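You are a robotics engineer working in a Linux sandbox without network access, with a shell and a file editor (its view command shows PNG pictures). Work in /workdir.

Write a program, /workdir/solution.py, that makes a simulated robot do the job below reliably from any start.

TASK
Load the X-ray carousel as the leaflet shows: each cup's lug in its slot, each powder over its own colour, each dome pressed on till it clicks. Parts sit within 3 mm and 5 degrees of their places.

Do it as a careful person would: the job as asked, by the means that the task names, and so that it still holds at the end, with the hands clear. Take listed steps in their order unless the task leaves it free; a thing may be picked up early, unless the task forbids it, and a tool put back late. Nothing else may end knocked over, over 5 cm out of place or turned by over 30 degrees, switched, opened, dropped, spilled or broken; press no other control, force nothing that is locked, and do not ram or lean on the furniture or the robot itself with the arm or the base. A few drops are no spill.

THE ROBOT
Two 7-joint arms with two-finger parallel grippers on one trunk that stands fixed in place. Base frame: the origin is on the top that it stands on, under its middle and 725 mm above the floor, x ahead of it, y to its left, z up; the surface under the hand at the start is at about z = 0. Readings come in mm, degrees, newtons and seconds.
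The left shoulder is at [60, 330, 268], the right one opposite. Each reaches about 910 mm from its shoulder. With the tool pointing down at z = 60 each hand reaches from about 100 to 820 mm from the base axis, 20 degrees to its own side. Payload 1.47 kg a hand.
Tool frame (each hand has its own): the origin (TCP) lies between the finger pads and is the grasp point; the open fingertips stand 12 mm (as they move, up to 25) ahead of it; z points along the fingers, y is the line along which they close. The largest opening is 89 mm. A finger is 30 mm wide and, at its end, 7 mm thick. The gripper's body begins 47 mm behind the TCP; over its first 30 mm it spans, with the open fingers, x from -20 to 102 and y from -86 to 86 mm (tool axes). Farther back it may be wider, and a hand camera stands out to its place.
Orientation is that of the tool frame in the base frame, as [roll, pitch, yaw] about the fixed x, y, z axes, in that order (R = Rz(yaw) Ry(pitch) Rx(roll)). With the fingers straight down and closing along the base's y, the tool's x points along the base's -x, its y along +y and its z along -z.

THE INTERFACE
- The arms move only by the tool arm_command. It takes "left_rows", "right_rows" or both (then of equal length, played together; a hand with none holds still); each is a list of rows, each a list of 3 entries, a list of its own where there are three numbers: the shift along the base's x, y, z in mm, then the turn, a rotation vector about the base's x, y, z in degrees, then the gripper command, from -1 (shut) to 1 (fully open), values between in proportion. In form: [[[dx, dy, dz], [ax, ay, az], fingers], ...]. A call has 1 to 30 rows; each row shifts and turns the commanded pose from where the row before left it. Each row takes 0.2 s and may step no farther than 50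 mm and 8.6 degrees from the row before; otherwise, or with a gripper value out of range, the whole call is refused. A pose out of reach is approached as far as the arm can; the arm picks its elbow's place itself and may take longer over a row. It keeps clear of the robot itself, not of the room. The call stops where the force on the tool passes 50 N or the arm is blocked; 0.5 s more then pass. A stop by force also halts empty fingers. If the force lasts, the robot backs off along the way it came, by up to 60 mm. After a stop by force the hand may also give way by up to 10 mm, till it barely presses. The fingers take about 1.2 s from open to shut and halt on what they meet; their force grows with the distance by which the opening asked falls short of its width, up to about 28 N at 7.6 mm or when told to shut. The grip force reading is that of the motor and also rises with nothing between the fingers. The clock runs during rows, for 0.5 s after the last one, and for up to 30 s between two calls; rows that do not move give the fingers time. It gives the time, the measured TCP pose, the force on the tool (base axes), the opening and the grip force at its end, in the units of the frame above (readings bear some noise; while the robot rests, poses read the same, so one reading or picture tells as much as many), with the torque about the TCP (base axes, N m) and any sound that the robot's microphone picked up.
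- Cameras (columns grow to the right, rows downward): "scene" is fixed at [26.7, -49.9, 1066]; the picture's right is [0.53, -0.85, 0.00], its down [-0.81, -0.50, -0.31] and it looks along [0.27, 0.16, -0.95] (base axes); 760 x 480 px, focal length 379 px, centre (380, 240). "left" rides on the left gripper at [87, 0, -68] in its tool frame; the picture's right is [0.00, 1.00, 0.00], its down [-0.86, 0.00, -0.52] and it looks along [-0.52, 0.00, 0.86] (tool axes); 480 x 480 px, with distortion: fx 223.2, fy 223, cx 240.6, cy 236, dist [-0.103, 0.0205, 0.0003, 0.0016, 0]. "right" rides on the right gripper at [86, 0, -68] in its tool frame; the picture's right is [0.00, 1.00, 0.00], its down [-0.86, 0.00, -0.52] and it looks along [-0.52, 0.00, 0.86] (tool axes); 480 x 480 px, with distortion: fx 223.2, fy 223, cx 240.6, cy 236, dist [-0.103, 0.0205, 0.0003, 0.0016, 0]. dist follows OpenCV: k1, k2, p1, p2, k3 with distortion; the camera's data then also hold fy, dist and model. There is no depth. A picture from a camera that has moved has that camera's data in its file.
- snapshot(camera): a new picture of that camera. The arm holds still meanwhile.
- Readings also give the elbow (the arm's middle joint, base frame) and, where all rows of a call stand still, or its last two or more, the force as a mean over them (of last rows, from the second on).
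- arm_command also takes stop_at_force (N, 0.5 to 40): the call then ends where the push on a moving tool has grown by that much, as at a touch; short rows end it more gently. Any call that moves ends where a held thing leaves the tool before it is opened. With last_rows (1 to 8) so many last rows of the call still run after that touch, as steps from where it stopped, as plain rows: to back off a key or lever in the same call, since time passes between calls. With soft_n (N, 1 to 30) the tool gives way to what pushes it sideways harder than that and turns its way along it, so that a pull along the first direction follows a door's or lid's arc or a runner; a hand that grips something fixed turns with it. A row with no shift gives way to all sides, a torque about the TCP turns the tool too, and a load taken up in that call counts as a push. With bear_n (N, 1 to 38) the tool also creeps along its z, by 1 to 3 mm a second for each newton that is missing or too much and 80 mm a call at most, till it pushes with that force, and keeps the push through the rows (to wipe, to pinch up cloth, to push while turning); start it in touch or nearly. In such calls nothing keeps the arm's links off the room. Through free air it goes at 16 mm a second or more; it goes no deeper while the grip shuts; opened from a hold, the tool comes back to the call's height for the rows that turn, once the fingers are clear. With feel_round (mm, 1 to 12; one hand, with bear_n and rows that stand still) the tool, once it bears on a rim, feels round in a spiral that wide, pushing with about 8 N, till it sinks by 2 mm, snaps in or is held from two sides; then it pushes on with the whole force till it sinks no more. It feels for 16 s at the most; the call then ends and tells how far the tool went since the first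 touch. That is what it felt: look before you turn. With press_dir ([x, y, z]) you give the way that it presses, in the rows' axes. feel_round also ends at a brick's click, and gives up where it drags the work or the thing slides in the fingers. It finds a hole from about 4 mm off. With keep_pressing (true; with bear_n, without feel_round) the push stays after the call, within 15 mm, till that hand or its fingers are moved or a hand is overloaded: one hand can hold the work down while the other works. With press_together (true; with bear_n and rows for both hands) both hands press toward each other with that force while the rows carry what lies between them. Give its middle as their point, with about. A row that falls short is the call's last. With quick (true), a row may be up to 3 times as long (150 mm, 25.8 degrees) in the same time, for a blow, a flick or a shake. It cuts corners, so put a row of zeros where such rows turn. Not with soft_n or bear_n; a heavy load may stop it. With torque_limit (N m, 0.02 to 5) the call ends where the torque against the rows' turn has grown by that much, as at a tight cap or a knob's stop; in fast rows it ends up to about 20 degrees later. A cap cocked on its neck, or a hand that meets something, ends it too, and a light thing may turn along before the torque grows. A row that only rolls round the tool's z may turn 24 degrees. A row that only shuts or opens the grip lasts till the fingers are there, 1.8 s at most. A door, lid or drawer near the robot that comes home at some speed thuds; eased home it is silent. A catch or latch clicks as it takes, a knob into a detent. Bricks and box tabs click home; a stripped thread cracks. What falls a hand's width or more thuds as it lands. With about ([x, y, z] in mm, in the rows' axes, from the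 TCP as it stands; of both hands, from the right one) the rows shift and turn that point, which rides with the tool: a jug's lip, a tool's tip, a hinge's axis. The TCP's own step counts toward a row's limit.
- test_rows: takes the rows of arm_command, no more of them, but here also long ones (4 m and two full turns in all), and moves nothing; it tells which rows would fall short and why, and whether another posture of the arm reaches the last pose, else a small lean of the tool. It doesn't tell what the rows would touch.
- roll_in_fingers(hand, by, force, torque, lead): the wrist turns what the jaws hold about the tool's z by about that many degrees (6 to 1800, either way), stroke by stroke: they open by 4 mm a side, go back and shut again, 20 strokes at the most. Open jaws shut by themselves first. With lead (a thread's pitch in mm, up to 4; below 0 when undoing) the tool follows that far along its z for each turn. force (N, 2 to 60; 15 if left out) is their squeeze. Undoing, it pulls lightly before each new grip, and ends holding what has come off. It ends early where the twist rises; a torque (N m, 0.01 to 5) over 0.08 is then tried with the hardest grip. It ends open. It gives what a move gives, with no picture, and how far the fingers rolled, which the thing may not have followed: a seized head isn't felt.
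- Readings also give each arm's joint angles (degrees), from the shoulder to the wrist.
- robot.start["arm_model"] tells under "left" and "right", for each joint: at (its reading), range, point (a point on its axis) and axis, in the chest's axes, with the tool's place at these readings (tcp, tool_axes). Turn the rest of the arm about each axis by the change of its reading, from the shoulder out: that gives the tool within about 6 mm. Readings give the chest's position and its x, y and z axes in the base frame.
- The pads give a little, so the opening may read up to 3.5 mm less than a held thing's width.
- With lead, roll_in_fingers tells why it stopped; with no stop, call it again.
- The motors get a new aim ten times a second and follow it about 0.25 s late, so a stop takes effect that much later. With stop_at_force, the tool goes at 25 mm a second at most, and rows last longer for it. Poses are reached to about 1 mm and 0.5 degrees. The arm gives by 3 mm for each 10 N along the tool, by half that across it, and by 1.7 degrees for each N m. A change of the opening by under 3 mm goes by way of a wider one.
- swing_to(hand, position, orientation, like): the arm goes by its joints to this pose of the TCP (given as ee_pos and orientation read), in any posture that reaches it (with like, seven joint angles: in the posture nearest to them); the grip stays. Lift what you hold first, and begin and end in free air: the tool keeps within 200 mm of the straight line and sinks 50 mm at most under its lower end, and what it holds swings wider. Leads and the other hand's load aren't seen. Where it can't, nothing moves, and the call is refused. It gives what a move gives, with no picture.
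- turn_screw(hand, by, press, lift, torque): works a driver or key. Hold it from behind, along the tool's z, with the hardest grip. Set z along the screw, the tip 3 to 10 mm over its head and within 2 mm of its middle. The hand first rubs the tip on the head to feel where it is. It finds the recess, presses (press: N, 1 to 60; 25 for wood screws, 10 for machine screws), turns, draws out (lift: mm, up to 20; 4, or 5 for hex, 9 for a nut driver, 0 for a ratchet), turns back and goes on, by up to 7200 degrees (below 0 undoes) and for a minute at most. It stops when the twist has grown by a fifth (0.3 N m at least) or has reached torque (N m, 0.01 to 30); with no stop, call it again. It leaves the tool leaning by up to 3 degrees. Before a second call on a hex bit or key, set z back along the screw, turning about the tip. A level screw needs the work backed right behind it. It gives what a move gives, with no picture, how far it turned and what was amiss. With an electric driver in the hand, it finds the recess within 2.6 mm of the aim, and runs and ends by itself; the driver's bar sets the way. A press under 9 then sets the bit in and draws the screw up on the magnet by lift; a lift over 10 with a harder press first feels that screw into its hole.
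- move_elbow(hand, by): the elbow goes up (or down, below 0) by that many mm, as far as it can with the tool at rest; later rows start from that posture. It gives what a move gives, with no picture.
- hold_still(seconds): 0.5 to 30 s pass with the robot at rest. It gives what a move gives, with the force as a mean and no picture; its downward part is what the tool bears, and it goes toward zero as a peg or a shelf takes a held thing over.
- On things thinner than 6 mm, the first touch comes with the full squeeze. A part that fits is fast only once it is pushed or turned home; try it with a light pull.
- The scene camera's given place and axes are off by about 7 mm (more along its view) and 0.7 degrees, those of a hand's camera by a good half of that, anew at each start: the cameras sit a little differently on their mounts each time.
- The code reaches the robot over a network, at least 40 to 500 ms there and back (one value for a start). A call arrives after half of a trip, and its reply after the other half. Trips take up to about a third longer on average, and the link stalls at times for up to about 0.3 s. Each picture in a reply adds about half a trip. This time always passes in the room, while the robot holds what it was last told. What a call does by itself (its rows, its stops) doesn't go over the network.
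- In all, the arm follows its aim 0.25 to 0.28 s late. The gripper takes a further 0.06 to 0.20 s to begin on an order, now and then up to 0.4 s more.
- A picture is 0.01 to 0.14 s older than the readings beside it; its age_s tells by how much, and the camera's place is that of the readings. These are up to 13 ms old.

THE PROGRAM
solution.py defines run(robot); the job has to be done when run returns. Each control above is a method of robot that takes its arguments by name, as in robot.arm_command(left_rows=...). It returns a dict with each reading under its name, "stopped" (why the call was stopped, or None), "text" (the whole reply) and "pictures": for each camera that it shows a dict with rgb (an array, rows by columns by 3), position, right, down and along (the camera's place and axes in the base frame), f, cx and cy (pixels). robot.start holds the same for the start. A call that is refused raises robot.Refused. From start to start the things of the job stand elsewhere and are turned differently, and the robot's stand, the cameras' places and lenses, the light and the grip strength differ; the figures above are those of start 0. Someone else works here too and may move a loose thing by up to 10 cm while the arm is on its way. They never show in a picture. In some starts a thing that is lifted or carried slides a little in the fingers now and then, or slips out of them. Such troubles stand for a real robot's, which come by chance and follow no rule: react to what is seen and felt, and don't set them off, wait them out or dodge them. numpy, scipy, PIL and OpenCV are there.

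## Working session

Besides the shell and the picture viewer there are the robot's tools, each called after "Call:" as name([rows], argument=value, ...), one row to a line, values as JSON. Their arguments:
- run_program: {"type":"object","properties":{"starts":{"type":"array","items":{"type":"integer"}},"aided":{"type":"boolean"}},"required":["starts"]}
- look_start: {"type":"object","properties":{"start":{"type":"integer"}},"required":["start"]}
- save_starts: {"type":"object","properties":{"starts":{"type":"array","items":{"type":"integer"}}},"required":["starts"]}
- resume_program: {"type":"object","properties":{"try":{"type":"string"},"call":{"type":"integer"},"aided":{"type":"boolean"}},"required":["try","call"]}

Start 0 reads:
t: 0.0
left_ee_pos: [403.3, 480.8, 332.1]
left_orientation: [-180.0, 0.0, -180.0]
left_force: [0.4, -0.2, -0.6]
left_wrist_torque: [0.04, -0.01, 0.02]
left_finger_gap: 88.9
left_grasp_force: 0.1
left_joint angles: [-59.3, -23.6, 28.6, 119.7, 11.2, 81.4, 145.6]
left_elbow: [40.7, 253.1, 554.4]
right_ee_pos: [462.1, 22.7, 323.6]
right_orientation: [180.0, 0.0, 180.0]
right_force: [0.3, 0.6, 0.2]
right_wrist_torque: [0.0, 0.01, 0.01]
right_finger_gap: 89.0
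right_grasp_force: 0.0
right_joint angles: [34.8, 11.3, 7.4, 87.4, -1.5, 81.4, -137.7]
right_elbow: [144.2, -261.2, 543.8]
chest position: [0.2, -0.1, 267.9]
chest axes: [[1.0, 0.0, 0.0], [0.0, 1.0, 0.0], [0.0, 0.0, 1.0]]
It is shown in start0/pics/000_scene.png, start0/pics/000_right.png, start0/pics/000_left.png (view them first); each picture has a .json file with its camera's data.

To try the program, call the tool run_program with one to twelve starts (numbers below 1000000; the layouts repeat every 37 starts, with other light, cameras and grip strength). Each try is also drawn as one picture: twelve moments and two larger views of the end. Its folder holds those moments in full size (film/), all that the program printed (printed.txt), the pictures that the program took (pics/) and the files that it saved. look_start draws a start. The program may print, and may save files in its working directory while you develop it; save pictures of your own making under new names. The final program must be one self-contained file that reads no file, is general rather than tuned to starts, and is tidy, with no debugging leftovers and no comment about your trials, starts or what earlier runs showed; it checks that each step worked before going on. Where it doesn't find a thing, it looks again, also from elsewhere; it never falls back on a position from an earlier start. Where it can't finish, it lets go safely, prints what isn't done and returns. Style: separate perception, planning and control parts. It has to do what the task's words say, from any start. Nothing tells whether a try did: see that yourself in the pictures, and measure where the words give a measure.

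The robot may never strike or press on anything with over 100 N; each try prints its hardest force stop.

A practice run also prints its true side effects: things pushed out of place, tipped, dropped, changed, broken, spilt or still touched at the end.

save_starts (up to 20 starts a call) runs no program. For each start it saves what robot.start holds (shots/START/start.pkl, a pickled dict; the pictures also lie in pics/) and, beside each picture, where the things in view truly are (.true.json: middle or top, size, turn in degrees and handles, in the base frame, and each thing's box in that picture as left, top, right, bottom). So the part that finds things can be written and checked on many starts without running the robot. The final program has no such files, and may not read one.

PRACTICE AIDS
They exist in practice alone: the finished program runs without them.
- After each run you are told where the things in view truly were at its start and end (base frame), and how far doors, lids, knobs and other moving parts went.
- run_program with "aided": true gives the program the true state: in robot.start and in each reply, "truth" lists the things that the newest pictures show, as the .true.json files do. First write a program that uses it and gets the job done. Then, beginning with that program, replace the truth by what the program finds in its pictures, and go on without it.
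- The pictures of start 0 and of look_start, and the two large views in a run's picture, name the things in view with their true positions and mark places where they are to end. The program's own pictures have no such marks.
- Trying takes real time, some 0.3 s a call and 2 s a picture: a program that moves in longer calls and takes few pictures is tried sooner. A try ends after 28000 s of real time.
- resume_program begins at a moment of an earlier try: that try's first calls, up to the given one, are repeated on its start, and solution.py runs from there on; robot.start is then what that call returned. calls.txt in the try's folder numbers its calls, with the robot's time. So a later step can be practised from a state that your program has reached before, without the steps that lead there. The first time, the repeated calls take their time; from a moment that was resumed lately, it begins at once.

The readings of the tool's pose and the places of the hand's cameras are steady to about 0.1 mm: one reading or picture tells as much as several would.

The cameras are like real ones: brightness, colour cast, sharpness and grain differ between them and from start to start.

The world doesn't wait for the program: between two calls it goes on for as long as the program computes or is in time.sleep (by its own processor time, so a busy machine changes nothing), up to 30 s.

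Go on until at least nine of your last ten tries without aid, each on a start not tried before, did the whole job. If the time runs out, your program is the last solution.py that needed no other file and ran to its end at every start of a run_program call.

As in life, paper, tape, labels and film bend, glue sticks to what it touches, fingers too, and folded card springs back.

```bash
cd /workdir; ls -laR . | head -50; cat start0/pics/*.json; nproc; free -g; python3 -c "import cv2,scipy,numpy;print(cv2.__version__,scipy.__version__,numpy.__version__)"; pip list 2>/dev/null
```

```text
.:
total 16
drwxr-xr-x  4 agent agent 4096 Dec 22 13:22 .
drwxr-xr-x 22 root  root  4096 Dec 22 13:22 ..
drwxr-xr-x  2 agent agent 4096 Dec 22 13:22 pics
drwxr-xr-x  3 agent agent 4096 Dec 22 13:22 start0

./pics:
total 8
drwxr-xr-x 2 agent agent 4096 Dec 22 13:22 .
drwxr-xr-x 4 agent agent 4096 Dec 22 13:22 ..

./start0:
total 12
drwxr-xr-x 3 agent agent 4096 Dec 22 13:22 .
drwxr-xr-x 4 agent agent 4096 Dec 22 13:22 ..
drwxr-xr-x 2 agent agent 4096 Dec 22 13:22 pics

./start0/pics:
total 1036
drwxr-xr-x 2 agent agent   4096 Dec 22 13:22 .
drwxr-xr-x 3 agent agent   4096 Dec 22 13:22 ..
-rw-r--r-- 1 agent agent    270 Jan  1  1970 000_left.json
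-rw-r--r-- 1 agent agent 278282 Jan  1  1970 000_left.png
-rw-r--r-- 1 agent agent    270 Jan  1  1970 000_right.json
-rw-r--r-- 1 agent agent 305581 Jan  1  1970 000_right.png
-rw-r--r-- 1 agent agent    195 Jan  1  1970 000_scene.json
-rw-r--r-- 1 agent agent 454345 Jan  1  1970 000_scene.png
{"position": [316.0, 480.3, 400.9], "right": [-0.0016, 1.0, -0.0013], "down": [0.8559, 0.002, 0.5171], "along": [0.5171, -0.0004, -0.8559], "f": 223.2, "cx": 240.6, "cy": 236.0, "fy": 223.0, "dist": [-0.103, 0.0205, 0.0003, 0.0016, 0], "model": "radial", "age_s": 0.047}{"position": [376.2, 22.7, 390.6], "right": [-0.0022, 1.0, -0.0019], "down": [0.8558, 0.0029, 0.5172], "along": [0.5172, -0.0005, -0.8558], "f": 223.2, "cx": 240.6, "cy": 236.0, "fy": 223.0, "dist": [-0.103, 0.0205, 0.0003, 0.0016, 0], "model": "radial", "age_s": 0.033}{"position": [26.7, -49.9, 1066.0], "right": [0.5251, -0.8511, 0.0], "down": [-0.8083, -0.4987, -0.3129], "along": [0.2663, 0.1643, -0.9498], "f": 379.0, "cx": 380.0, "cy": 240.0, "age_s": 0.046}2
               total        used        free      shared  buff/cache   available
Mem:               3           0           3           0           0           3
Swap:              0           0           0
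4.12.0 1.16.1 2.3.5
```

View /workdir/start0/pics/000_scene.png

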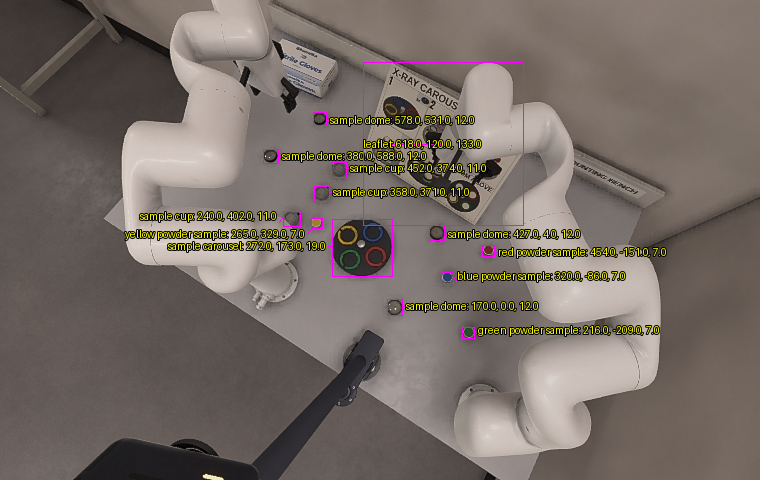

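View /workdir/start0/pics/000_right.png

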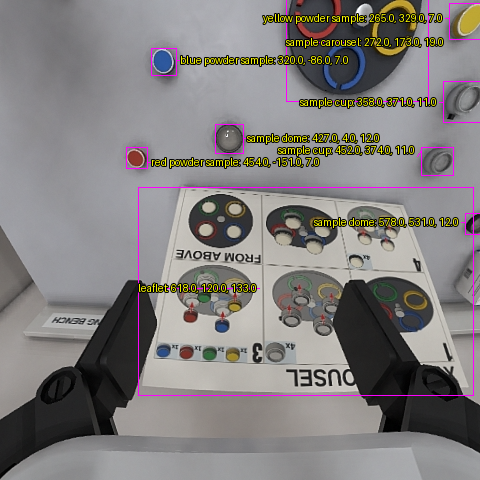

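View /workdir/start0/pics/000_left.png

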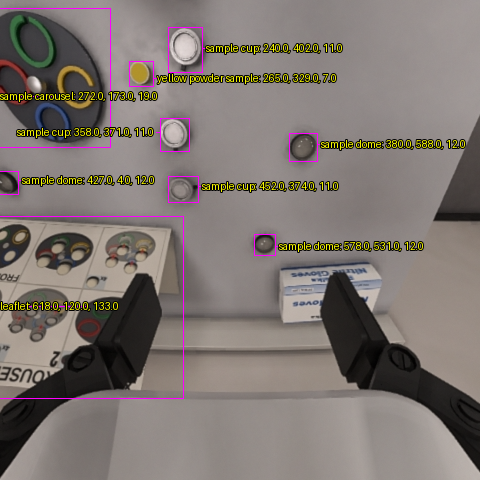

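Call:
save_starts(starts=[0,1,2,3,4,5,6,7,8,9,10,11,12,13,14,15,16,17,18,19])

```text
shots/0: start.pkl, pics/000_scene.true.json, pics/000_right.true.json, pics/000_left.true.json
shots/1: start.pkl, pics/000_scene.true.json, pics/000_right.true.json, pics/000_left.true.json
shots/2: start.pkl, pics/000_scene.true.json, pics/000_right.true.json, pics/000_left.true.json
shots/3: start.pkl, pics/000_scene.true.json, pics/000_right.true.json, pics/000_left.true.json
shots/4: start.pkl, pics/000_scene.true.json, pics/000_right.true.json, pics/000_left.true.json
shots/5: start.pkl, pics/000_scene.true.json, pics/000_right.true.json, pics/000_left.true.json
shots/6: start.pkl, pics/000_scene.true.json, pics/000_right.true.json, pics/000_left.true.json
shots/7: start.pkl, pics/000_scene.true.json, pics/000_right.true.json, pics/000_left.true.json
shots/8: start.pkl, pics/000_scene.true.json, pics/000_right.true.json, pics/000_left.true.json
shots/9: start.pkl, pics/000_scene.true.json, pics/000_right.true.json, pics/000_left.true.json
shots/10: start.pkl, pics/000_scene.true.json, pics/000_right.true.json, pics/000_left.true.json
shots/11: start.pkl, pics/000_scene.true.json, pics/000_right.true.json, pics/000_left.true.json
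shots/12: start.pkl, pics/000_scene.true.json, pics/000_right.true.json, pics/000_left.true.json
shots/13: start.pkl, pics/000_scene.true.json, pics/000_right.true.json, pics/000_left.true.json
shots/14: start.pkl, pics/000_scene.true.json, pics/000_right.true.json, pics/000_left.true.json
shots/15: start.pkl, pics/000_scene.true.json, pics/000_right.true.json, pics/000_left.true.json
shots/16: start.pkl, pics/000_scene.true.json, pics/000_right.true.json, pics/000_left.true.json
shots/17: start.pkl, pics/000_scene.true.json, pics/000_right.true.json, pics/000_left.true.json
shots/18: start.pkl, pics/000_scene.true.json, pics/000_right.true.json, pics/000_left.true.json
shots/19: start.pkl, pics/000_scene.true.json, pics/000_right.true.json, pics/000_left.true.json
```

```bash
cd /workdir; ls -R shots | head -40; cat shots/0/pics/*scene.true.json; python3 -c "
import pickle
d=pickle.load(open('shots/0/start.pkl','rb'))
for k,v in d.items():
    if k!='pictures': print(k,v)
for c,p in d['pictures'].items(): print(c,{k:v for k,v in p.items() if k!='rgb'})
"
```

```text
shots:
0
1
10
11
12
13
14
15
16
17
18
19
2
3
4
5
6
7
8
9

shots/0:
pics
start.pkl

shots/0/pics:
000_left.json
000_left.png
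000_left.true.json
000_right.json
000_right.png
000_right.true.json
000_scene.json
000_scene.png
000_scene.true.json

shots/1:
pics
start.pkl
{"time_s": 0.0, "things": [{"name": "sample carousel", "centre": [272.0, 173.0, 19.0], "size": [176.0, 176.0, 38.0], "yaw": -142.0, "tilt": 0, "foot_top_z": [0.0, 38.0], "box": [332, 219, 392, 276]}, {"name": "blue powder sample", "centre": [320.0, -86.0, 7.0], "size": [30.0, 30.0, 14.0], "yaw": -103.0, "tilt": 0, "foot_top_z": [0.0, 14.0], "box": [441, 272, 453, 283]}, {"name": "sample cup", "centre": [358.0, 371.0, 11.0], "size": [52.0, 44.0, 22.0], "yaw": -8.0, "tilt": 0, "foot_top_z": [0.0, 22.0], "box": [314, 186, 329, 201]}, {"name": "red powder sample", "centre": [454.0, -151.0, 7.0], "size": [30.0, 30.0, 14.0], "yaw": 129.0, "tilt": 0, "foot_top_z": [0.0, 14.0], "box": [482, 245, 494, 256]}, {"name": "sample cup", "centre": [452.0, 374.0, 11.0], "size": [52.0, 44.0, 22.0], "yaw": 93.0, "tilt": 0, "foot_top_z": [0.0, 22.0], "box": [331, 162, 346, 177]}, {"name": "green powder sample", "centre": [216.0, -209.0, 7.0], "size": [30.0, 30.0, 14.0], "yaw": 126.0, "tilt": 0, "foot_top_z": [0.0, 14.0], "box": [462, 327, 474, 338]}, {"name": "sample cup", "centre": [240.0, 402.0, 11.0], "size": [52.0, 44.0, 22.0], "yaw": -17.0, "tilt": 0, "foot_top_z": [0.0, 22.0], "box": [283, 211, 300, 226]}, {"name": "yellow powder sample", "centre": [265.0, 329.0, 7.0], "size": [30.0, 30.0, 14.0], "yaw": 9.0, "tilt": 0, "foot_top_z": [0.0, 14.0], "box": [311, 218, 322, 228]}, {"name": "sample dome", "centre": [578.0, 531.0, 12.0], "size": [44.0, 44.0, 24.0], "yaw": 172.0, "tilt": 0, "foot_top_z": [0.0, 25.0], "box": [313, 112, 326, 125]}, {"name": "sample dome", "centre": [380.0, 588.0, 12.0], "size": [44.0, 44.0, 24.0], "yaw": 174.0, "tilt": 0,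 "foot_top_z": [0.0, 25.0], "box": [263, 149, 278, 163]}, {"name": "sample dome", "centre": [170.0, 0.0, 12.0], "size": [44.0, 44.0, 24.0], "yaw": 20.0, "tilt": 0, "foot_top_z": [0.0, 25.0], "box": [387, 299, 402, 315]}, {"name": "sample dome", "centre": [427.0, 4.0, 12.0], "size": [44.0, 44.0, 24.0], "yaw": 27.0, "tilt": 0, "foot_top_z": [0.0, 25.0], "box": [429, 225, 444, 240]}, {"name": "leaflet", "centre": [618.0, 120.0, 133.0], "size": [420.0, 193.0, 265.0], "yaw": -94.0, "tilt": 0, "foot_top_z": [0.0, 265.0], "box": [363, 62, 523, 225]}]}stopped None
text t: 0.0
left_ee_pos: [403.3, 480.8, 332.1]
left_orientation: [-180.0, 0.0, -180.0]
left_force: [0.4, -0.2, -0.6]
left_wrist_torque: [0.04, -0.01, 0.02]
left_finger_gap: 88.9
left_grasp_force: 0.1
left_joint angles: [-59.3, -23.6, 28.6, 119.7, 11.2, 81.4, 145.6]
left_elbow: [40.7, 253.1, 554.4]
right_ee_pos: [462.1, 22.7, 323.6]
right_orientation: [180.0, 0.0, 180.0]
right_force: [0.3, 0.6, 0.2]
right_wrist_torque: [0.0, 0.01, 0.01]
right_finger_gap: 89.0
right_grasp_force: 0.0
right_joint angles: [34.8, 11.3, 7.4, 87.4, -1.5, 81.4, -137.7]
right_elbow: [144.2, -261.2, 543.8]
chest position: [0.2, -0.1, 267.9]
chest axes: [[1.0, 0.0, 0.0], [0.0, 1.0, 0.0], [0.0, 0.0, 1.0]]
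t 0.0
left_ee_pos [403.3, 480.8, 332.1]
left_orientation [-180.0, 0.0, -180.0]
left_force [0.4, -0.2, -0.6]
left_wrist_torque [0.04, -0.01, 0.02]
left_finger_gap 88.9
left_grasp_force 0.1
left_joint angles [-59.3, -23.6, 28.6, 119.7, 11.2, 81.4, 145.6]
left_elbow [40.7, 253.1, 554.4]
right_ee_pos [462.1, 22.7, 323.6]
right_orientation [180.0, 0.0, 180.0]
right_force [0.3, 0.6, 0.2]
right_wrist_torque [0.0, 0.01, 0.01]
right_finger_gap 89.0
right_grasp_force 0.0
right_joint angles [34.8, 11.3, 7.4, 87.4, -1.5, 81.4, -137.7]
right_elbow [144.2, -261.2, 543.8]
chest position [0.2, -0.1, 267.9]
chest axes [[1.0, 0.0, 0.0], [0.0, 1.0, 0.0], [0.0, 0.0, 1.0]]
arm_model {'left': {'at': [-59.28, -23.62, 28.64, 119.72, 11.2, 81.45, 145.61], 'range': [[-175.0, 175.0], [-116.0, 118.0], [-175.0, 175.0], [-3.0, 181.0], [-175.0, 175.0], [-95.0, 178.0], [-175.0, 175.0]], 'point': [[60.0, 330.0, 0.0], [60.0, 330.0, 0.0], [0.0, 229.1, 268.5], [43.2, 252.5, 287.0], [340.6, 437.7, 311.2], [340.6, 437.7, 311.2], [403.3, 480.7, 214.2]], 'axis': [[0.0, 0.0, -1.0], [-0.8596, 0.5109, 0.0], [0.2047, 0.3444, -0.9162], [-0.5301, 0.8259, 0.192], [-0.8161, -0.5584, 0.1488], [-0.5647, 0.8253, 0.0], [0.0, 0.0, 1.0]], 'slides': [False, False, False, False, False, False, False], 'tcp': [403.3, 480.7, 64.4], 'tool_axes': [[-1.0, 0.0001, 0.0], [0.0001, 1.0, 0.0], [0.0, 0.0, -1.0]]}, 'right': {'at': [34.79, 11.32, 7.42, 87.4, -1.5, 81.37, -137.73], 'range': [[-175.0, 175.0], [-116.0, 118.0], [-175.0, 175.0], [-3.0, 181.0], [-175.0, 175.0], [-95.0, 178.0], [-175.0, 175.0]], 'point': [[60.0, -330.0, 0.0], [60.0, -330.0, 0.0], [107.2, -297.2, 287.3], [145.3, -262.5, 277.1], [405.7, -28.3, 302.3], [405.7, -28.3, 302.3], [462.0, 22.8, 205.3]], 'axis': [[0.0, 0.0, 1.0], [-0.5706, 0.8212, 0.0], [0.1612, 0.112, 0.9805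], [-0.6698, 0.7421, 0.0253], [0.7314, 0.6652, -0.15], [-0.6729, 0.7397, -0.0006], [0.0004, -0.0004, -1.0]], 'slides': [False, False, False, False, False, False, False], 'tcp': [462.0, 22.7, 55.5], 'tool_axes': [[-1.0, -0.0003, -0.0004], [-0.0003, 1.0, -0.0004], [0.0004, -0.0004, -1.0]]}}
scene {'position': array([  26.7,  -49.9, 1066. ]), 'right': array([ 0.5251, -0.8511,  0.    ]), 'down': array([-0.8083, -0.4987, -0.3129]), 'along': array([ 0.2663,  0.1643, -0.9498]), 'f': 379.0, 'cx': 380.0, 'cy': 240.0, 'age_s': 0.046}
right {'position': array([376.2,  22.7, 390.6]), 'right': array([-0.0022,  1.    , -0.0019]), 'down': array([0.8558, 0.0029, 0.5172]), 'along': array([ 5.172e-01, -5.000e-04, -8.558e-01]), 'f': 223.2, 'cx': 240.6, 'cy': 236.0, 'fy': 223.0, 'dist': array([-0.103 ,  0.0205,  0.0003,  0.0016,  0.    ]), 'model': 'radial', 'age_s': 0.033}
left {'position': array([316. , 480.3, 400.9]), 'right': array([-0.0016,  1.    , -0.0013]), 'down': array([0.8559, 0.002 , 0.5171]), 'along': array([ 5.171e-01, -4.000e-04, -8.559e-01]), 'f': 223.2, 'cx': 240.6, 'cy': 236.0, 'fy': 223.0, 'dist': array([-0.103 ,  0.0205,  0.0003,  0.0016,  0.    ]), 'model': 'radial', 'age_s': 0.047}
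```

```bash
cd /workdir; python3 -c "
import json,glob
for s in range(20):
    T={}
    for c in ['scene','left','right']:
        for t in json.load(open(f'shots/{s}/pics/000_{c}.true.json'))['things']:
            T[(t['name'],tuple(t['centre']))]=t
    print(s,len(T))
    print('   ','; '.join(f\"{k[0].replace('sample','').replace('powder','').strip()} {int(k[1][0])},{int(k[1][1])},{int(k[1][2])} y{int(t['yaw'])}\" for k,t in sorted(T.items())))
    print('   ',set((k[0][-6:],tuple(t['size']),t['tilt']) for k,t in T.items()))
"
python3 -c "
import cv2,numpy as np
ims=[cv2.imread(f'/workdir/shots/{s}/pics/000_scene.png') for s in range(1,7)]
cv2.imwrite('/workdir/m.png',np.vstack([np.hstack(ims[i:i+2]) for i in (0,2,4)]))
"
```

```text
0 13
    blue 320,-86,7 y-103; green 216,-209,7 y126; leaflet 618,120,133 y-94; red 454,-151,7 y129; carousel 272,173,19 y-142; cup 240,402,11 y-17; cup 358,371,11 y-8; cup 452,374,11 y93; dome 170,0,12 y20; dome 380,588,12 y174; dome 427,4,12 y27; dome 578,531,12 y172; yellow 265,329,7 y9
    {('e dome', (44.0, 44.0, 24.0), 0), ('eaflet', (420.0, 193.0, 265.0), 0), ('rousel', (176.0, 176.0, 38.0), 0), ('sample', (30.0, 30.0, 14.0), 0), ('le cup', (52.0, 44.0, 22.0), 0)}
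1 13
    blue 264,-120,7 y128; green 95,-167,7 y-109; leaflet 597,86,133 y-94; red 327,-189,7 y123; carousel 242,100,19 y59; cup 357,344,11 y-125; cup 439,244,11 y14; cup 454,595,11 y142; dome 247,-253,12 y-113; dome 291,505,12 y-78; dome 485,451,12 y157; dome 549,-281,12 y152; yellow 418,-49,7 y162
    {('e dome', (44.0, 44.0, 24.0), 0), ('eaflet', (420.0, 193.0, 265.0), 0), ('rousel', (176.0, 176.0, 38.0), 0), ('sample', (30.0, 30.0, 14.0), 0), ('le cup', (52.0, 44.0, 22.0), 0)}
2 15
    blue 361,-306,7 y-167; box of nitrile gloves 650,430,33 y-86; green 256,-338,7 y-25; leaflet 583,-92,133 y-85; red 242,-409,7 y-93; carousel 304,-71,19 y-79; cup 105,-171,11 y88; cup 183,415,11 y-167; cup 189,297,11 y166; cup 230,85,11 y64; dome 245,-230,12 y-125; dome 338,217,12 y-88; dome 340,-388,12 y-163; dome 519,263,12 y27; yellow 78,-37,7 y-7
    {('e dome', (44.0, 44.0, 24.0), 0), ('eaflet', (420.0, 193.0, 265.0), 0), ('rousel', (176.0, 176.0, 38.0), 0), ('gloves', (215.0, 122.0, 66.0), 0), ('sample', (30.0, 30.0, 14.0), 0), ('le cup', (52.0, 44.0, 22.0), 0)}
3 15
    blue 388,-346,7 y64; box of nitrile gloves 700,380,33 y-86; green 299,-401,7 y122; leaflet 628,-31,133 y-87; red 118,-400,7 y-21; carousel 269,-117,19 y-91; cup 94,111,11 y107; cup 124,19,11 y-93; cup 225,61,11 y118; cup 375,176,11 y37; dome 187,-293,12 y-101; dome 353,322,12 y170; dome 455,346,12 y107; dome 467,-183,12 y180; yellow 268,-546,7 y17
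    {('e dome', (44.0, 44.0, 24.0), 0), ('eaflet', (420.0, 193.0, 265.0), 0), ('rousel', (176.0, 176.0, 38.0), 0), ('gloves', (215.0, 122.0, 66.0), 0), ('sample', (30.0, 30.0, 14.0), 0), ('le cup', (52.0, 44.0, 22.0), 0)}
4 13
    blue 637,-409,7 y45; green 360,-533,7 y69; leaflet 594,0,133 y-44; red 584,-431,7 y46; carousel 468,-240,19 y-144; cup 116,221,11 y49; cup 231,-203,11 y-54; cup 299,-160,11 y6; dome 235,-98,12 y-75; dome 252,20,12 y-17; dome 365,-428,12 y179; dome 612,-535,12 y6; yellow 569,-339,7 y-121
    {('e dome', (44.0, 44.0, 24.0), 0), ('eaflet', (420.0, 193.0, 265.0), 0), ('rousel', (176.0, 176.0, 38.0), 0), ('sample', (30.0, 30.0, 14.0), 0), ('le cup', (52.0, 44.0, 22.0), 0)}
5 15
    blue 286,-3,7 y-134; box of nitrile gloves 700,680,33 y-86; green 148,-104,7 y45; leaflet 628,144,133 y-96; red 375,24,7 y-1; carousel 346,186,19 y-142; cup 109,474,11 y-4; cup 169,124,11 y139; cup 188,665,11 y32; cup 320,367,11 y-45; dome 266,-160,12 y173; dome 352,463,12 y-3; dome 363,638,12 y70; dome 455,-4,12 y-32; yellow 379,-157,7 y5
    {('e dome', (44.0, 44.0, 24.0), 0), ('eaflet', (420.0, 193.0, 265.0), 0), ('rousel', (176.0, 176.0, 38.0), 0), ('gloves', (215.0, 122.0, 66.0), 0), ('sample', (30.0, 30.0, 14.0), 0), ('le cup', (52.0, 44.0, 22.0), 0)}
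6 14
    blue 161,326,7 y89; green 147,169,7 y65; leaflet 591,190,133 y-97; red 97,-16,7 y-162; carousel 338,237,19 y-102; cup 280,545,11 y-103; cup 305,442,11 y-4; cup 394,396,11 y-24; cup 503,475,11 y-58; dome 209,417,12 y-58; dome 267,-145,12 y179; dome 338,685,12 y-3; dome 442,-80,12 y-128; yellow 336,38,7 y36
    {('e dome', (44.0, 44.0, 24.0), 0), ('eaflet', (420.0, 193.0, 265.0), 0), ('rousel', (176.0, 176.0, 38.0), 0), ('sample', (30.0, 30.0, 14.0), 0), ('le cup', (52.0, 44.0, 22.0), 0)}
7 13
    blue 633,-213,7 y151; leaflet 508,85,133 y-47; red 619,-395,7 y-79; carousel 368,-162,19 y-143; cup 129,-91,11 y8; cup 218,-250,11 y-14; cup 251,-34,11 y15; cup 486,-306,11 y-135; dome 37,102,12 y94; dome 170,-6,12 y108; dome 438,-385,12 y84; dome 676,-462,12 y60; yellow 489,-572,7 y127
    {('e dome', (44.0, 44.0, 24.0), 0), ('eaflet', (420.0, 193.0, 265.0), 0), ('rousel', (176.0, 176.0, 38.0), 0), ('sample', (30.0, 30.0, 14.0), 0), ('le cup', (52.0, 44.0, 22.0), 0)}
8 15
    blue 338,-61,7 y1; box of nitrile gloves 700,280,33 y-86; green 199,-243,7 y100; leaflet 600,-115,133 y-88; red 156,-476,7 y83; carousel 384,-230,19 y178; cup 102,58,11 y-84; cup 137,-130,11 y44; cup 353,176,11 y-65; cup 357,309,11 y160; dome 140,169,12 y92; dome 324,-404,12 y-144; dome 408,-56,12 y-151; dome 438,-507,12 y-69; yellow 461,-368,7 y8
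    {('e dome', (44.0, 44.0, 24.0), 0), ('eaflet', (420.0, 193.0, 265.0), 0), ('rousel', (176.0, 176.0, 38.0), 0), ('gloves', (215.0, 122.0, 66.0), 0), ('sample', (30.0, 30.0, 14.0), 0), ('le cup', (52.0, 44.0, 22.0), 0)}
9 14
    blue 450,-250,7 y90; green 584,-487,7 y76; leaflet 616,-27,133 y-46; red 715,-493,7 y7; carousel 285,-201,19 y130; cup 46,-217,11 y179; cup 208,-63,11 y-76; cup 270,44,11 y-39; cup 436,-108,11 y122; dome 103,217,12 y159; dome 154,121,12 y-52; dome 331,-403,12 y161; dome 518,-340,12 y-122; yellow 449,-548,7 y-52
    {('e dome', (44.0, 44.0, 24.0), 0), ('eaflet', (420.0, 193.0, 265.0), 0), ('rousel', (176.0, 176.0, 38.0), 0), ('sample', (30.0, 30.0, 14.0), 0), ('le cup', (52.0, 44.0, 22.0), 0)}
10 14
    blue 284,-55,7 y35; green 101,118,7 y35; leaflet 623,229,133 y-73; red 353,10,7 y-94; carousel 276,217,19 y-112; cup 135,422,11 y-83; cup 246,411,11 y110; cup 404,391,11 y179; cup 421,662,11 y93; dome 205,-125,12 y67; dome 235,722,12 y63; dome 239,516,12 y90; dome 317,-189,12 y5; yellow 480,-103,7 y93
    {('e dome', (44.0, 44.0, 24.0), 0), ('eaflet', (420.0, 193.0, 265.0), 0), ('rousel', (176.0, 176.0, 38.0), 0), ('sample', (30.0, 30.0, 14.0), 0), ('le cup', (52.0, 44.0, 22.0), 0)}
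11 14
    blue 372,157,7 y70; green 203,-162,7 y81; leaflet 573,53,133 y-99; red 371,75,7 y147; carousel 232,122,19 y4; cup 69,213,11 y-175; cup 101,545,11 y-147; cup 244,328,11 y-132; cup 339,360,11 y84; dome 147,-239,12 y-127; dome 323,-296,12 y-130; dome 351,627,12 y104; dome 430,478,12 y-173; yellow 194,-79,7 y129
    {('e dome', (44.0, 44.0, 24.0), 0), ('eaflet', (420.0, 193.0, 265.0), 0), ('rousel', (176.0, 176.0, 38.0), 0), ('sample', (30.0, 30.0, 14.0), 0), ('le cup', (52.0, 44.0, 22.0), 0)}
12 14
    blue 594,-431,7 y11; green 242,-441,7 y-161; leaflet 631,-21,133 y-43; red 571,-286,7 y105; carousel 389,-179,19 y-53; cup 53,178,11 y57; cup 215,-67,11 y-159; cup 260,-360,11 y-103; cup 325,67,11 y107; dome 108,-48,12 y-19; dome 173,-179,12 y-130; dome 460,-329,12 y-148; dome 625,-600,12 y-178; yellow 416,-428,7 y63
    {('e dome', (44.0, 44.0, 24.0), 0), ('eaflet', (420.0, 193.0, 265.0), 0), ('rousel', (176.0, 176.0, 38.0), 0), ('sample', (30.0, 30.0, 14.0), 0), ('le cup', (52.0, 44.0, 22.0), 0)}
13 14
    blue 318,266,7 y-116; green 426,104,7 y-102; leaflet 629,319,133 y-86; red 484,86,7 y5; carousel 234,124,19 y76; cup 247,407,11 y-91; cup 352,574,11 y-30; cup 417,788,11 y177; cup 435,650,11 y91; dome 100,559,12 y92; dome 149,-42,12 y110; dome 228,-107,12 y118; dome 330,485,12 y-93; yellow 316,-24,7 y8
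    {('e dome', (44.0, 44.0, 24.0), 0), ('eaflet', (420.0, 193.0, 265.0), 0), ('rousel', (176.0, 176.0, 38.0), 0), ('sample', (30.0, 30.0, 14.0), 0), ('le cup', (52.0, 44.0, 22.0), 0)}
14 15
    blue 410,111,7 y-143; box of nitrile gloves 700,580,33 y-86; green 317,-69,7 y1; leaflet 605,185,133 y-89; red 153,-50,7 y24; carousel 239,121,19 y-129; cup 240,298,11 y117; cup 348,350,11 y-36; cup 403,502,11 y170; cup 439,342,11 y143; dome 83,-214,12 y151; dome 192,530,12 y47; dome 294,-322,12 y167; dome 306,502,12 y64; yellow 467,-183,7 y-176
    {('e dome', (44.0, 44.0, 24.0), 0), ('eaflet', (420.0, 193.0, 265.0), 0), ('rousel', (176.0, 176.0, 38.0), 0), ('gloves', (215.0, 122.0, 66.0), 0), ('sample', (30.0, 30.0, 14.0), 0), ('le cup', (52.0, 44.0, 22.0), 0)}
15 15
    blue 443,375,7 y-16; box of nitrile gloves 700,680,33 y-86; green 355,-56,7 y-151; leaflet 627,188,133 y-101; red 367,37,7 y-38; carousel 315,200,19 y-90; cup 298,370,11 y88; cup 412,449,11 y-102; cup 443,564,11 y107; cup 453,220,11 y5; dome 170,475,12 y-37; dome 186,3,12 y-127; dome 251,-100,12 y-35; dome 316,572,12 y10; yellow 91,-150,7 y32
    {('e dome', (44.0, 44.0, 24.0), 0), ('eaflet', (420.0, 193.0, 265.0), 0), ('rousel', (176.0, 176.0, 38.0), 0), ('gloves', (215.0, 122.0, 66.0), 0), ('sample', (30.0, 30.0, 14.0), 0), ('le cup', (52.0, 44.0, 22.0), 0)}
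16 12
    blue 320,-15,7 y50; green 44,162,7 y-150; leaflet 549,7,133 y-133; red 136,46,7 y-42; carousel 293,131,19 y-135; cup 162,289,11 y-125; cup 371,403,11 y-27; cup 378,263,11 y130; cup 414,200,11 y-40; dome 215,-29,12 y-124; dome 553,351,12 y171; dome 616,438,12 y128
    {('e dome', (44.0, 44.0, 24.0), 0), ('eaflet', (420.0, 193.0, 265.0), 0), ('rousel', (176.0, 176.0, 38.0), 0), ('sample', (30.0, 30.0, 14.0), 0), ('le cup', (52.0, 44.0, 22.0), 0)}
17 14
    blue 277,-248,7 y175; green 425,-160,7 y-88; leaflet 566,92,133 y-97; red 178,-402,7 y-104; carousel 196,66,19 y149; cup 141,-132,11 y-106; cup 198,342,11 y-1; cup 258,260,11 y-180; cup 322,373,11 y-83; dome -5,-213,12 y-158; dome 325,448,12 y-139; dome 373,278,12 y-142; dome 382,-298,12 y142; yellow 323,-135,7 y147
    {('e dome', (44.0, 44.0, 24.0), 0), ('eaflet', (420.0, 193.0, 265.0), 0), ('rousel', (176.0, 176.0, 38.0), 0), ('sample', (30.0, 30.0, 14.0), 0), ('le cup', (52.0, 44.0, 22.0), 0)}
18 14
    blue 339,12,7 y161; green 288,-144,7 y97; leaflet 599,-4,133 y-129; red 113,-51,7 y-67; carousel 382,176,19 y45; cup 414,513,11 y180; cup 470,428,11 y38; cup 572,265,11 y142; cup 814,334,11 y-134; dome 19,167,12 y-47; dome 289,69,12 y-69; dome 645,365,12 y106; dome 794,499,12 y63; yellow 99,106,7 y-18
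    {('e dome', (44.0, 44.0, 24.0), 0), ('eaflet', (420.0, 193.0, 265.0), 0), ('rousel', (176.0, 176.0, 38.0), 0), ('sample', (30.0, 30.0, 14.0), 0), ('le cup', (52.0, 44.0, 22.0), 0)}
19 14
    blue 429,52,7 y-13; box of nitrile gloves 700,680,33 y-86; green 291,51,7 y1; leaflet 594,131,133 y-88; red 380,-274,7 y13; carousel 331,187,19 y-97; cup 172,685,11 y115; cup 209,545,11 y-103; cup 282,518,11 y117; cup 337,382,11 y19; dome 384,538,12 y-99; dome 397,-39,12 y-105; dome 434,-161,12 y-99; yellow 106,-89,7 y30
    {('e dome', (44.0, 44.0, 24.0), 0), ('eaflet', (420.0, 193.0, 265.0), 0), ('rousel', (176.0, 176.0, 38.0), 0), ('gloves', (215.0, 122.0, 66.0), 0), ('sample', (30.0, 30.0, 14.0), 0), ('le cup', (52.0, 44.0, 22.0), 0)}
```

View /workdir/m.png

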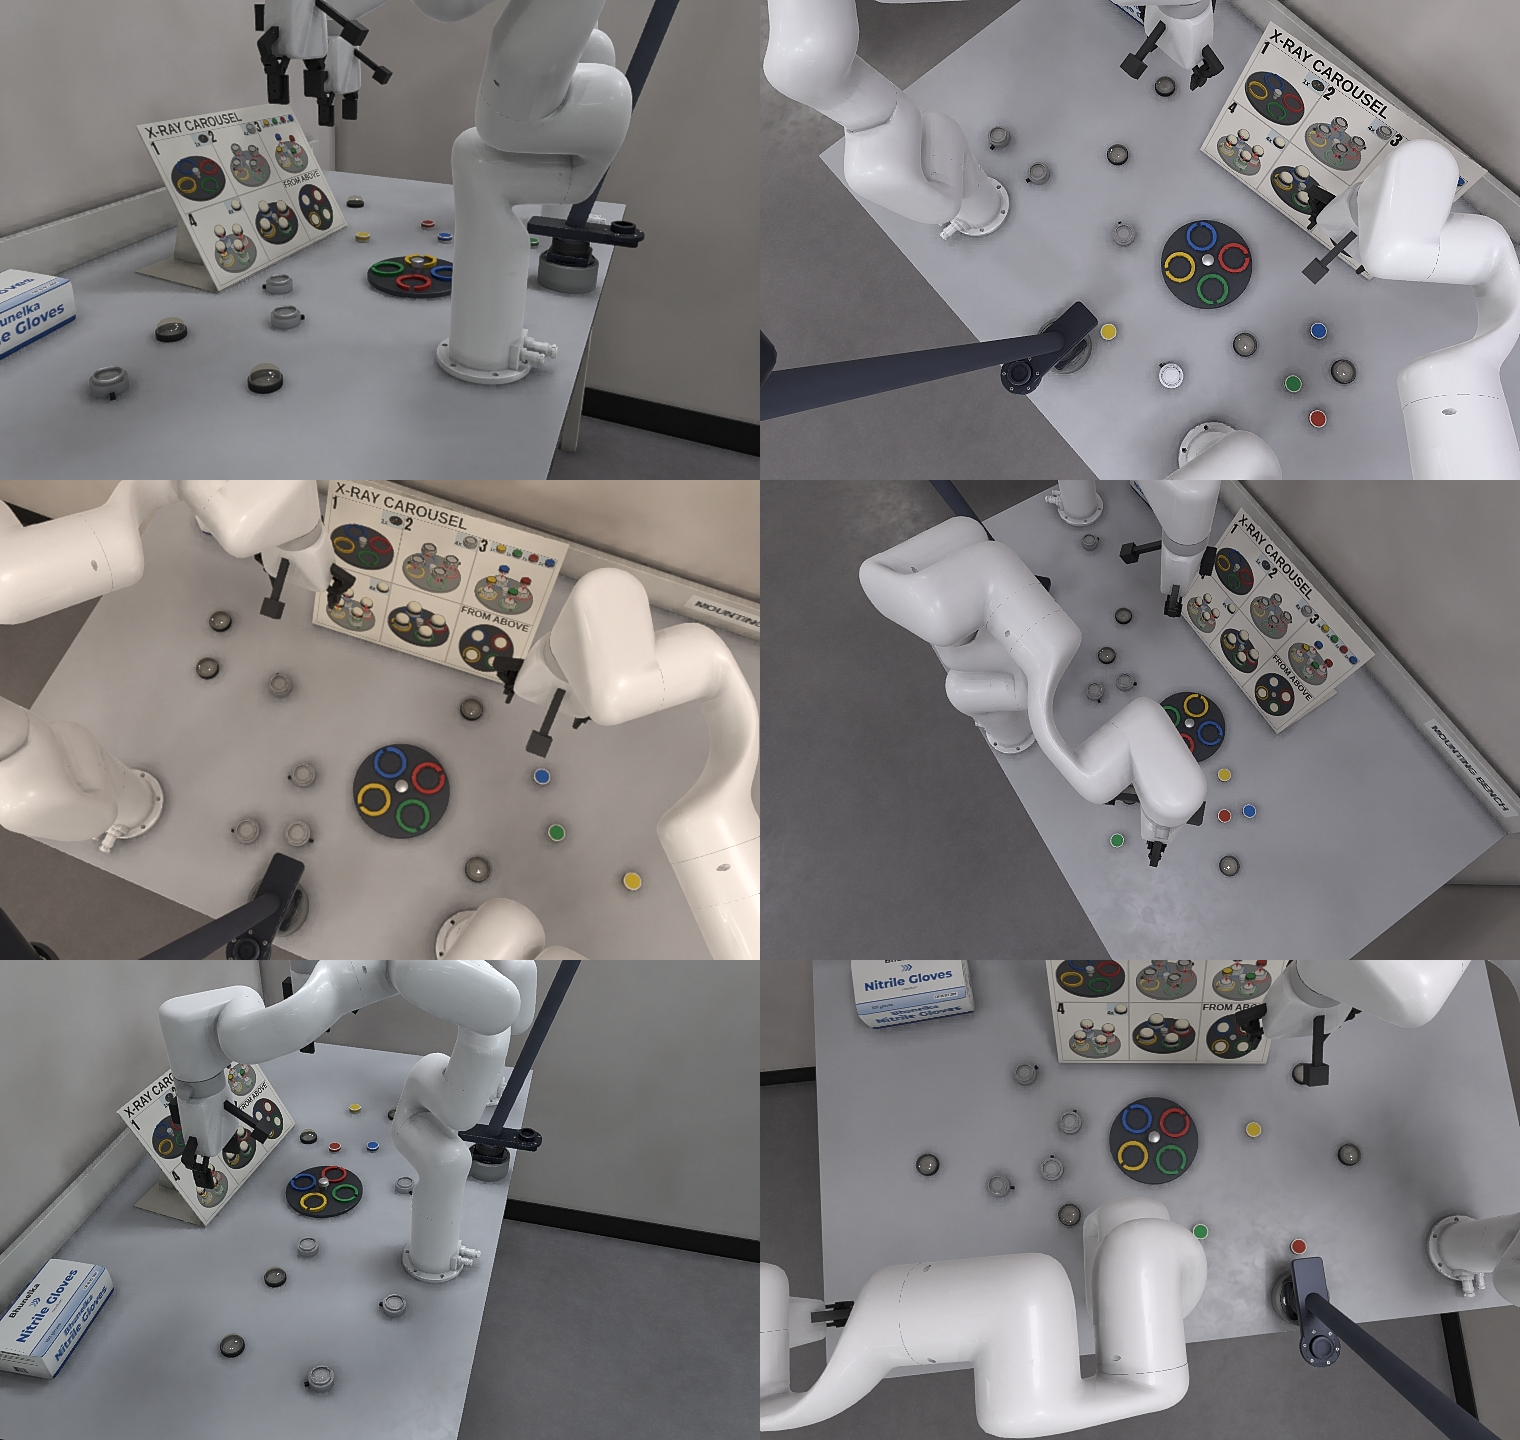

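Call:
save_starts(starts=[20,21,22,23,24,25,26,27,28,29,30,31,32,33,34,35,36,37,38,39])

```text
shots/20: start.pkl, pics/000_scene.true.json, pics/000_right.true.json, pics/000_left.true.json
shots/21: start.pkl, pics/000_scene.true.json, pics/000_right.true.json, pics/000_left.true.json
shots/22: start.pkl, pics/000_scene.true.json, pics/000_right.true.json, pics/000_left.true.json
shots/23: start.pkl, pics/000_scene.true.json, pics/000_right.true.json, pics/000_left.true.json
shots/24: start.pkl, pics/000_scene.true.json, pics/000_right.true.json, pics/000_left.true.json
shots/25: start.pkl, pics/000_scene.true.json, pics/000_right.true.json, pics/000_left.true.json
shots/26: start.pkl, pics/000_scene.true.json, pics/000_right.true.json, pics/000_left.true.json
shots/27: start.pkl, pics/000_scene.true.json, pics/000_right.true.json, pics/000_left.true.json
shots/28: start.pkl, pics/000_scene.true.json, pics/000_right.true.json, pics/000_left.true.json
shots/29: start.pkl, pics/000_scene.true.json, pics/000_right.true.json, pics/000_left.true.json
shots/30: start.pkl, pics/000_scene.true.json, pics/000_right.true.json, pics/000_left.true.json
shots/31: start.pkl, pics/000_scene.true.json, pics/000_right.true.json, pics/000_left.true.json
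shots/32: start.pkl, pics/000_scene.true.json, pics/000_right.true.json, pics/000_left.true.json
shots/33: start.pkl, pics/000_scene.true.json, pics/000_right.true.json, pics/000_left.true.json
shots/34: start.pkl, pics/000_scene.true.json, pics/000_right.true.json, pics/000_left.true.json
shots/35: start.pkl, pics/000_scene.true.json, pics/000_right.true.json, pics/000_left.true.json
shots/36: start.pkl, pics/000_scene.true.json, pics/000_right.true.json, pics/000_left.true.json
shots/37: start.pkl, pics/000_scene.true.json, pics/000_right.true.json, pics/000_left.true.json
shots/38: start.pkl, pics/000_scene.true.json, pics/000_right.true.json, pics/000_left.true.json
shots/39: start.pkl, pics/000_scene.true.json, pics/000_right.true.json, pics/000_left.true.json
```

Call:
look_start(start=3)

```text
t: 0.0
left_ee_pos: [446.2, 123.2, 280.5]
left_orientation: [-180.0, 0.0, 180.0]
left_force: [-0.3, 0.7, 0.3]
left_wrist_torque: [0.03, -0.04, 0.01]
left_finger_gap: 88.8
left_grasp_force: 0.0
left_joint angles: [40.7, -7.8, -11.8, 116.6, -1.7, 71.0, -150.4]
left_elbow: [72.6, 330.0, 568.4]
right_ee_pos: [370.6, -276.6, 341.3]
right_orientation: [180.0, 0.0, 180.0]
right_force: [0.6, -0.1, -0.3]
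right_wrist_torque: [-0.03, -0.04, 0.01]
right_finger_gap: 88.7
right_grasp_force: 0.1
right_joint angles: [72.0, -47.2, -39.5, 125.4, -27.9, 93.9, -139.3]
right_elbow: [31.1, -518.7, 497.1]
chest position: [0.1, -0.0, 268.0]
chest axes: [[1.0, 0.0, 0.0], [0.0, 1.0, 0.0], [0.0, 0.0, 1.0]]
pictures: runs/003_start3/pics/000_scene.png, runs/003_start3/pics/000_right.png, runs/003_start3/pics/000_left.png
```

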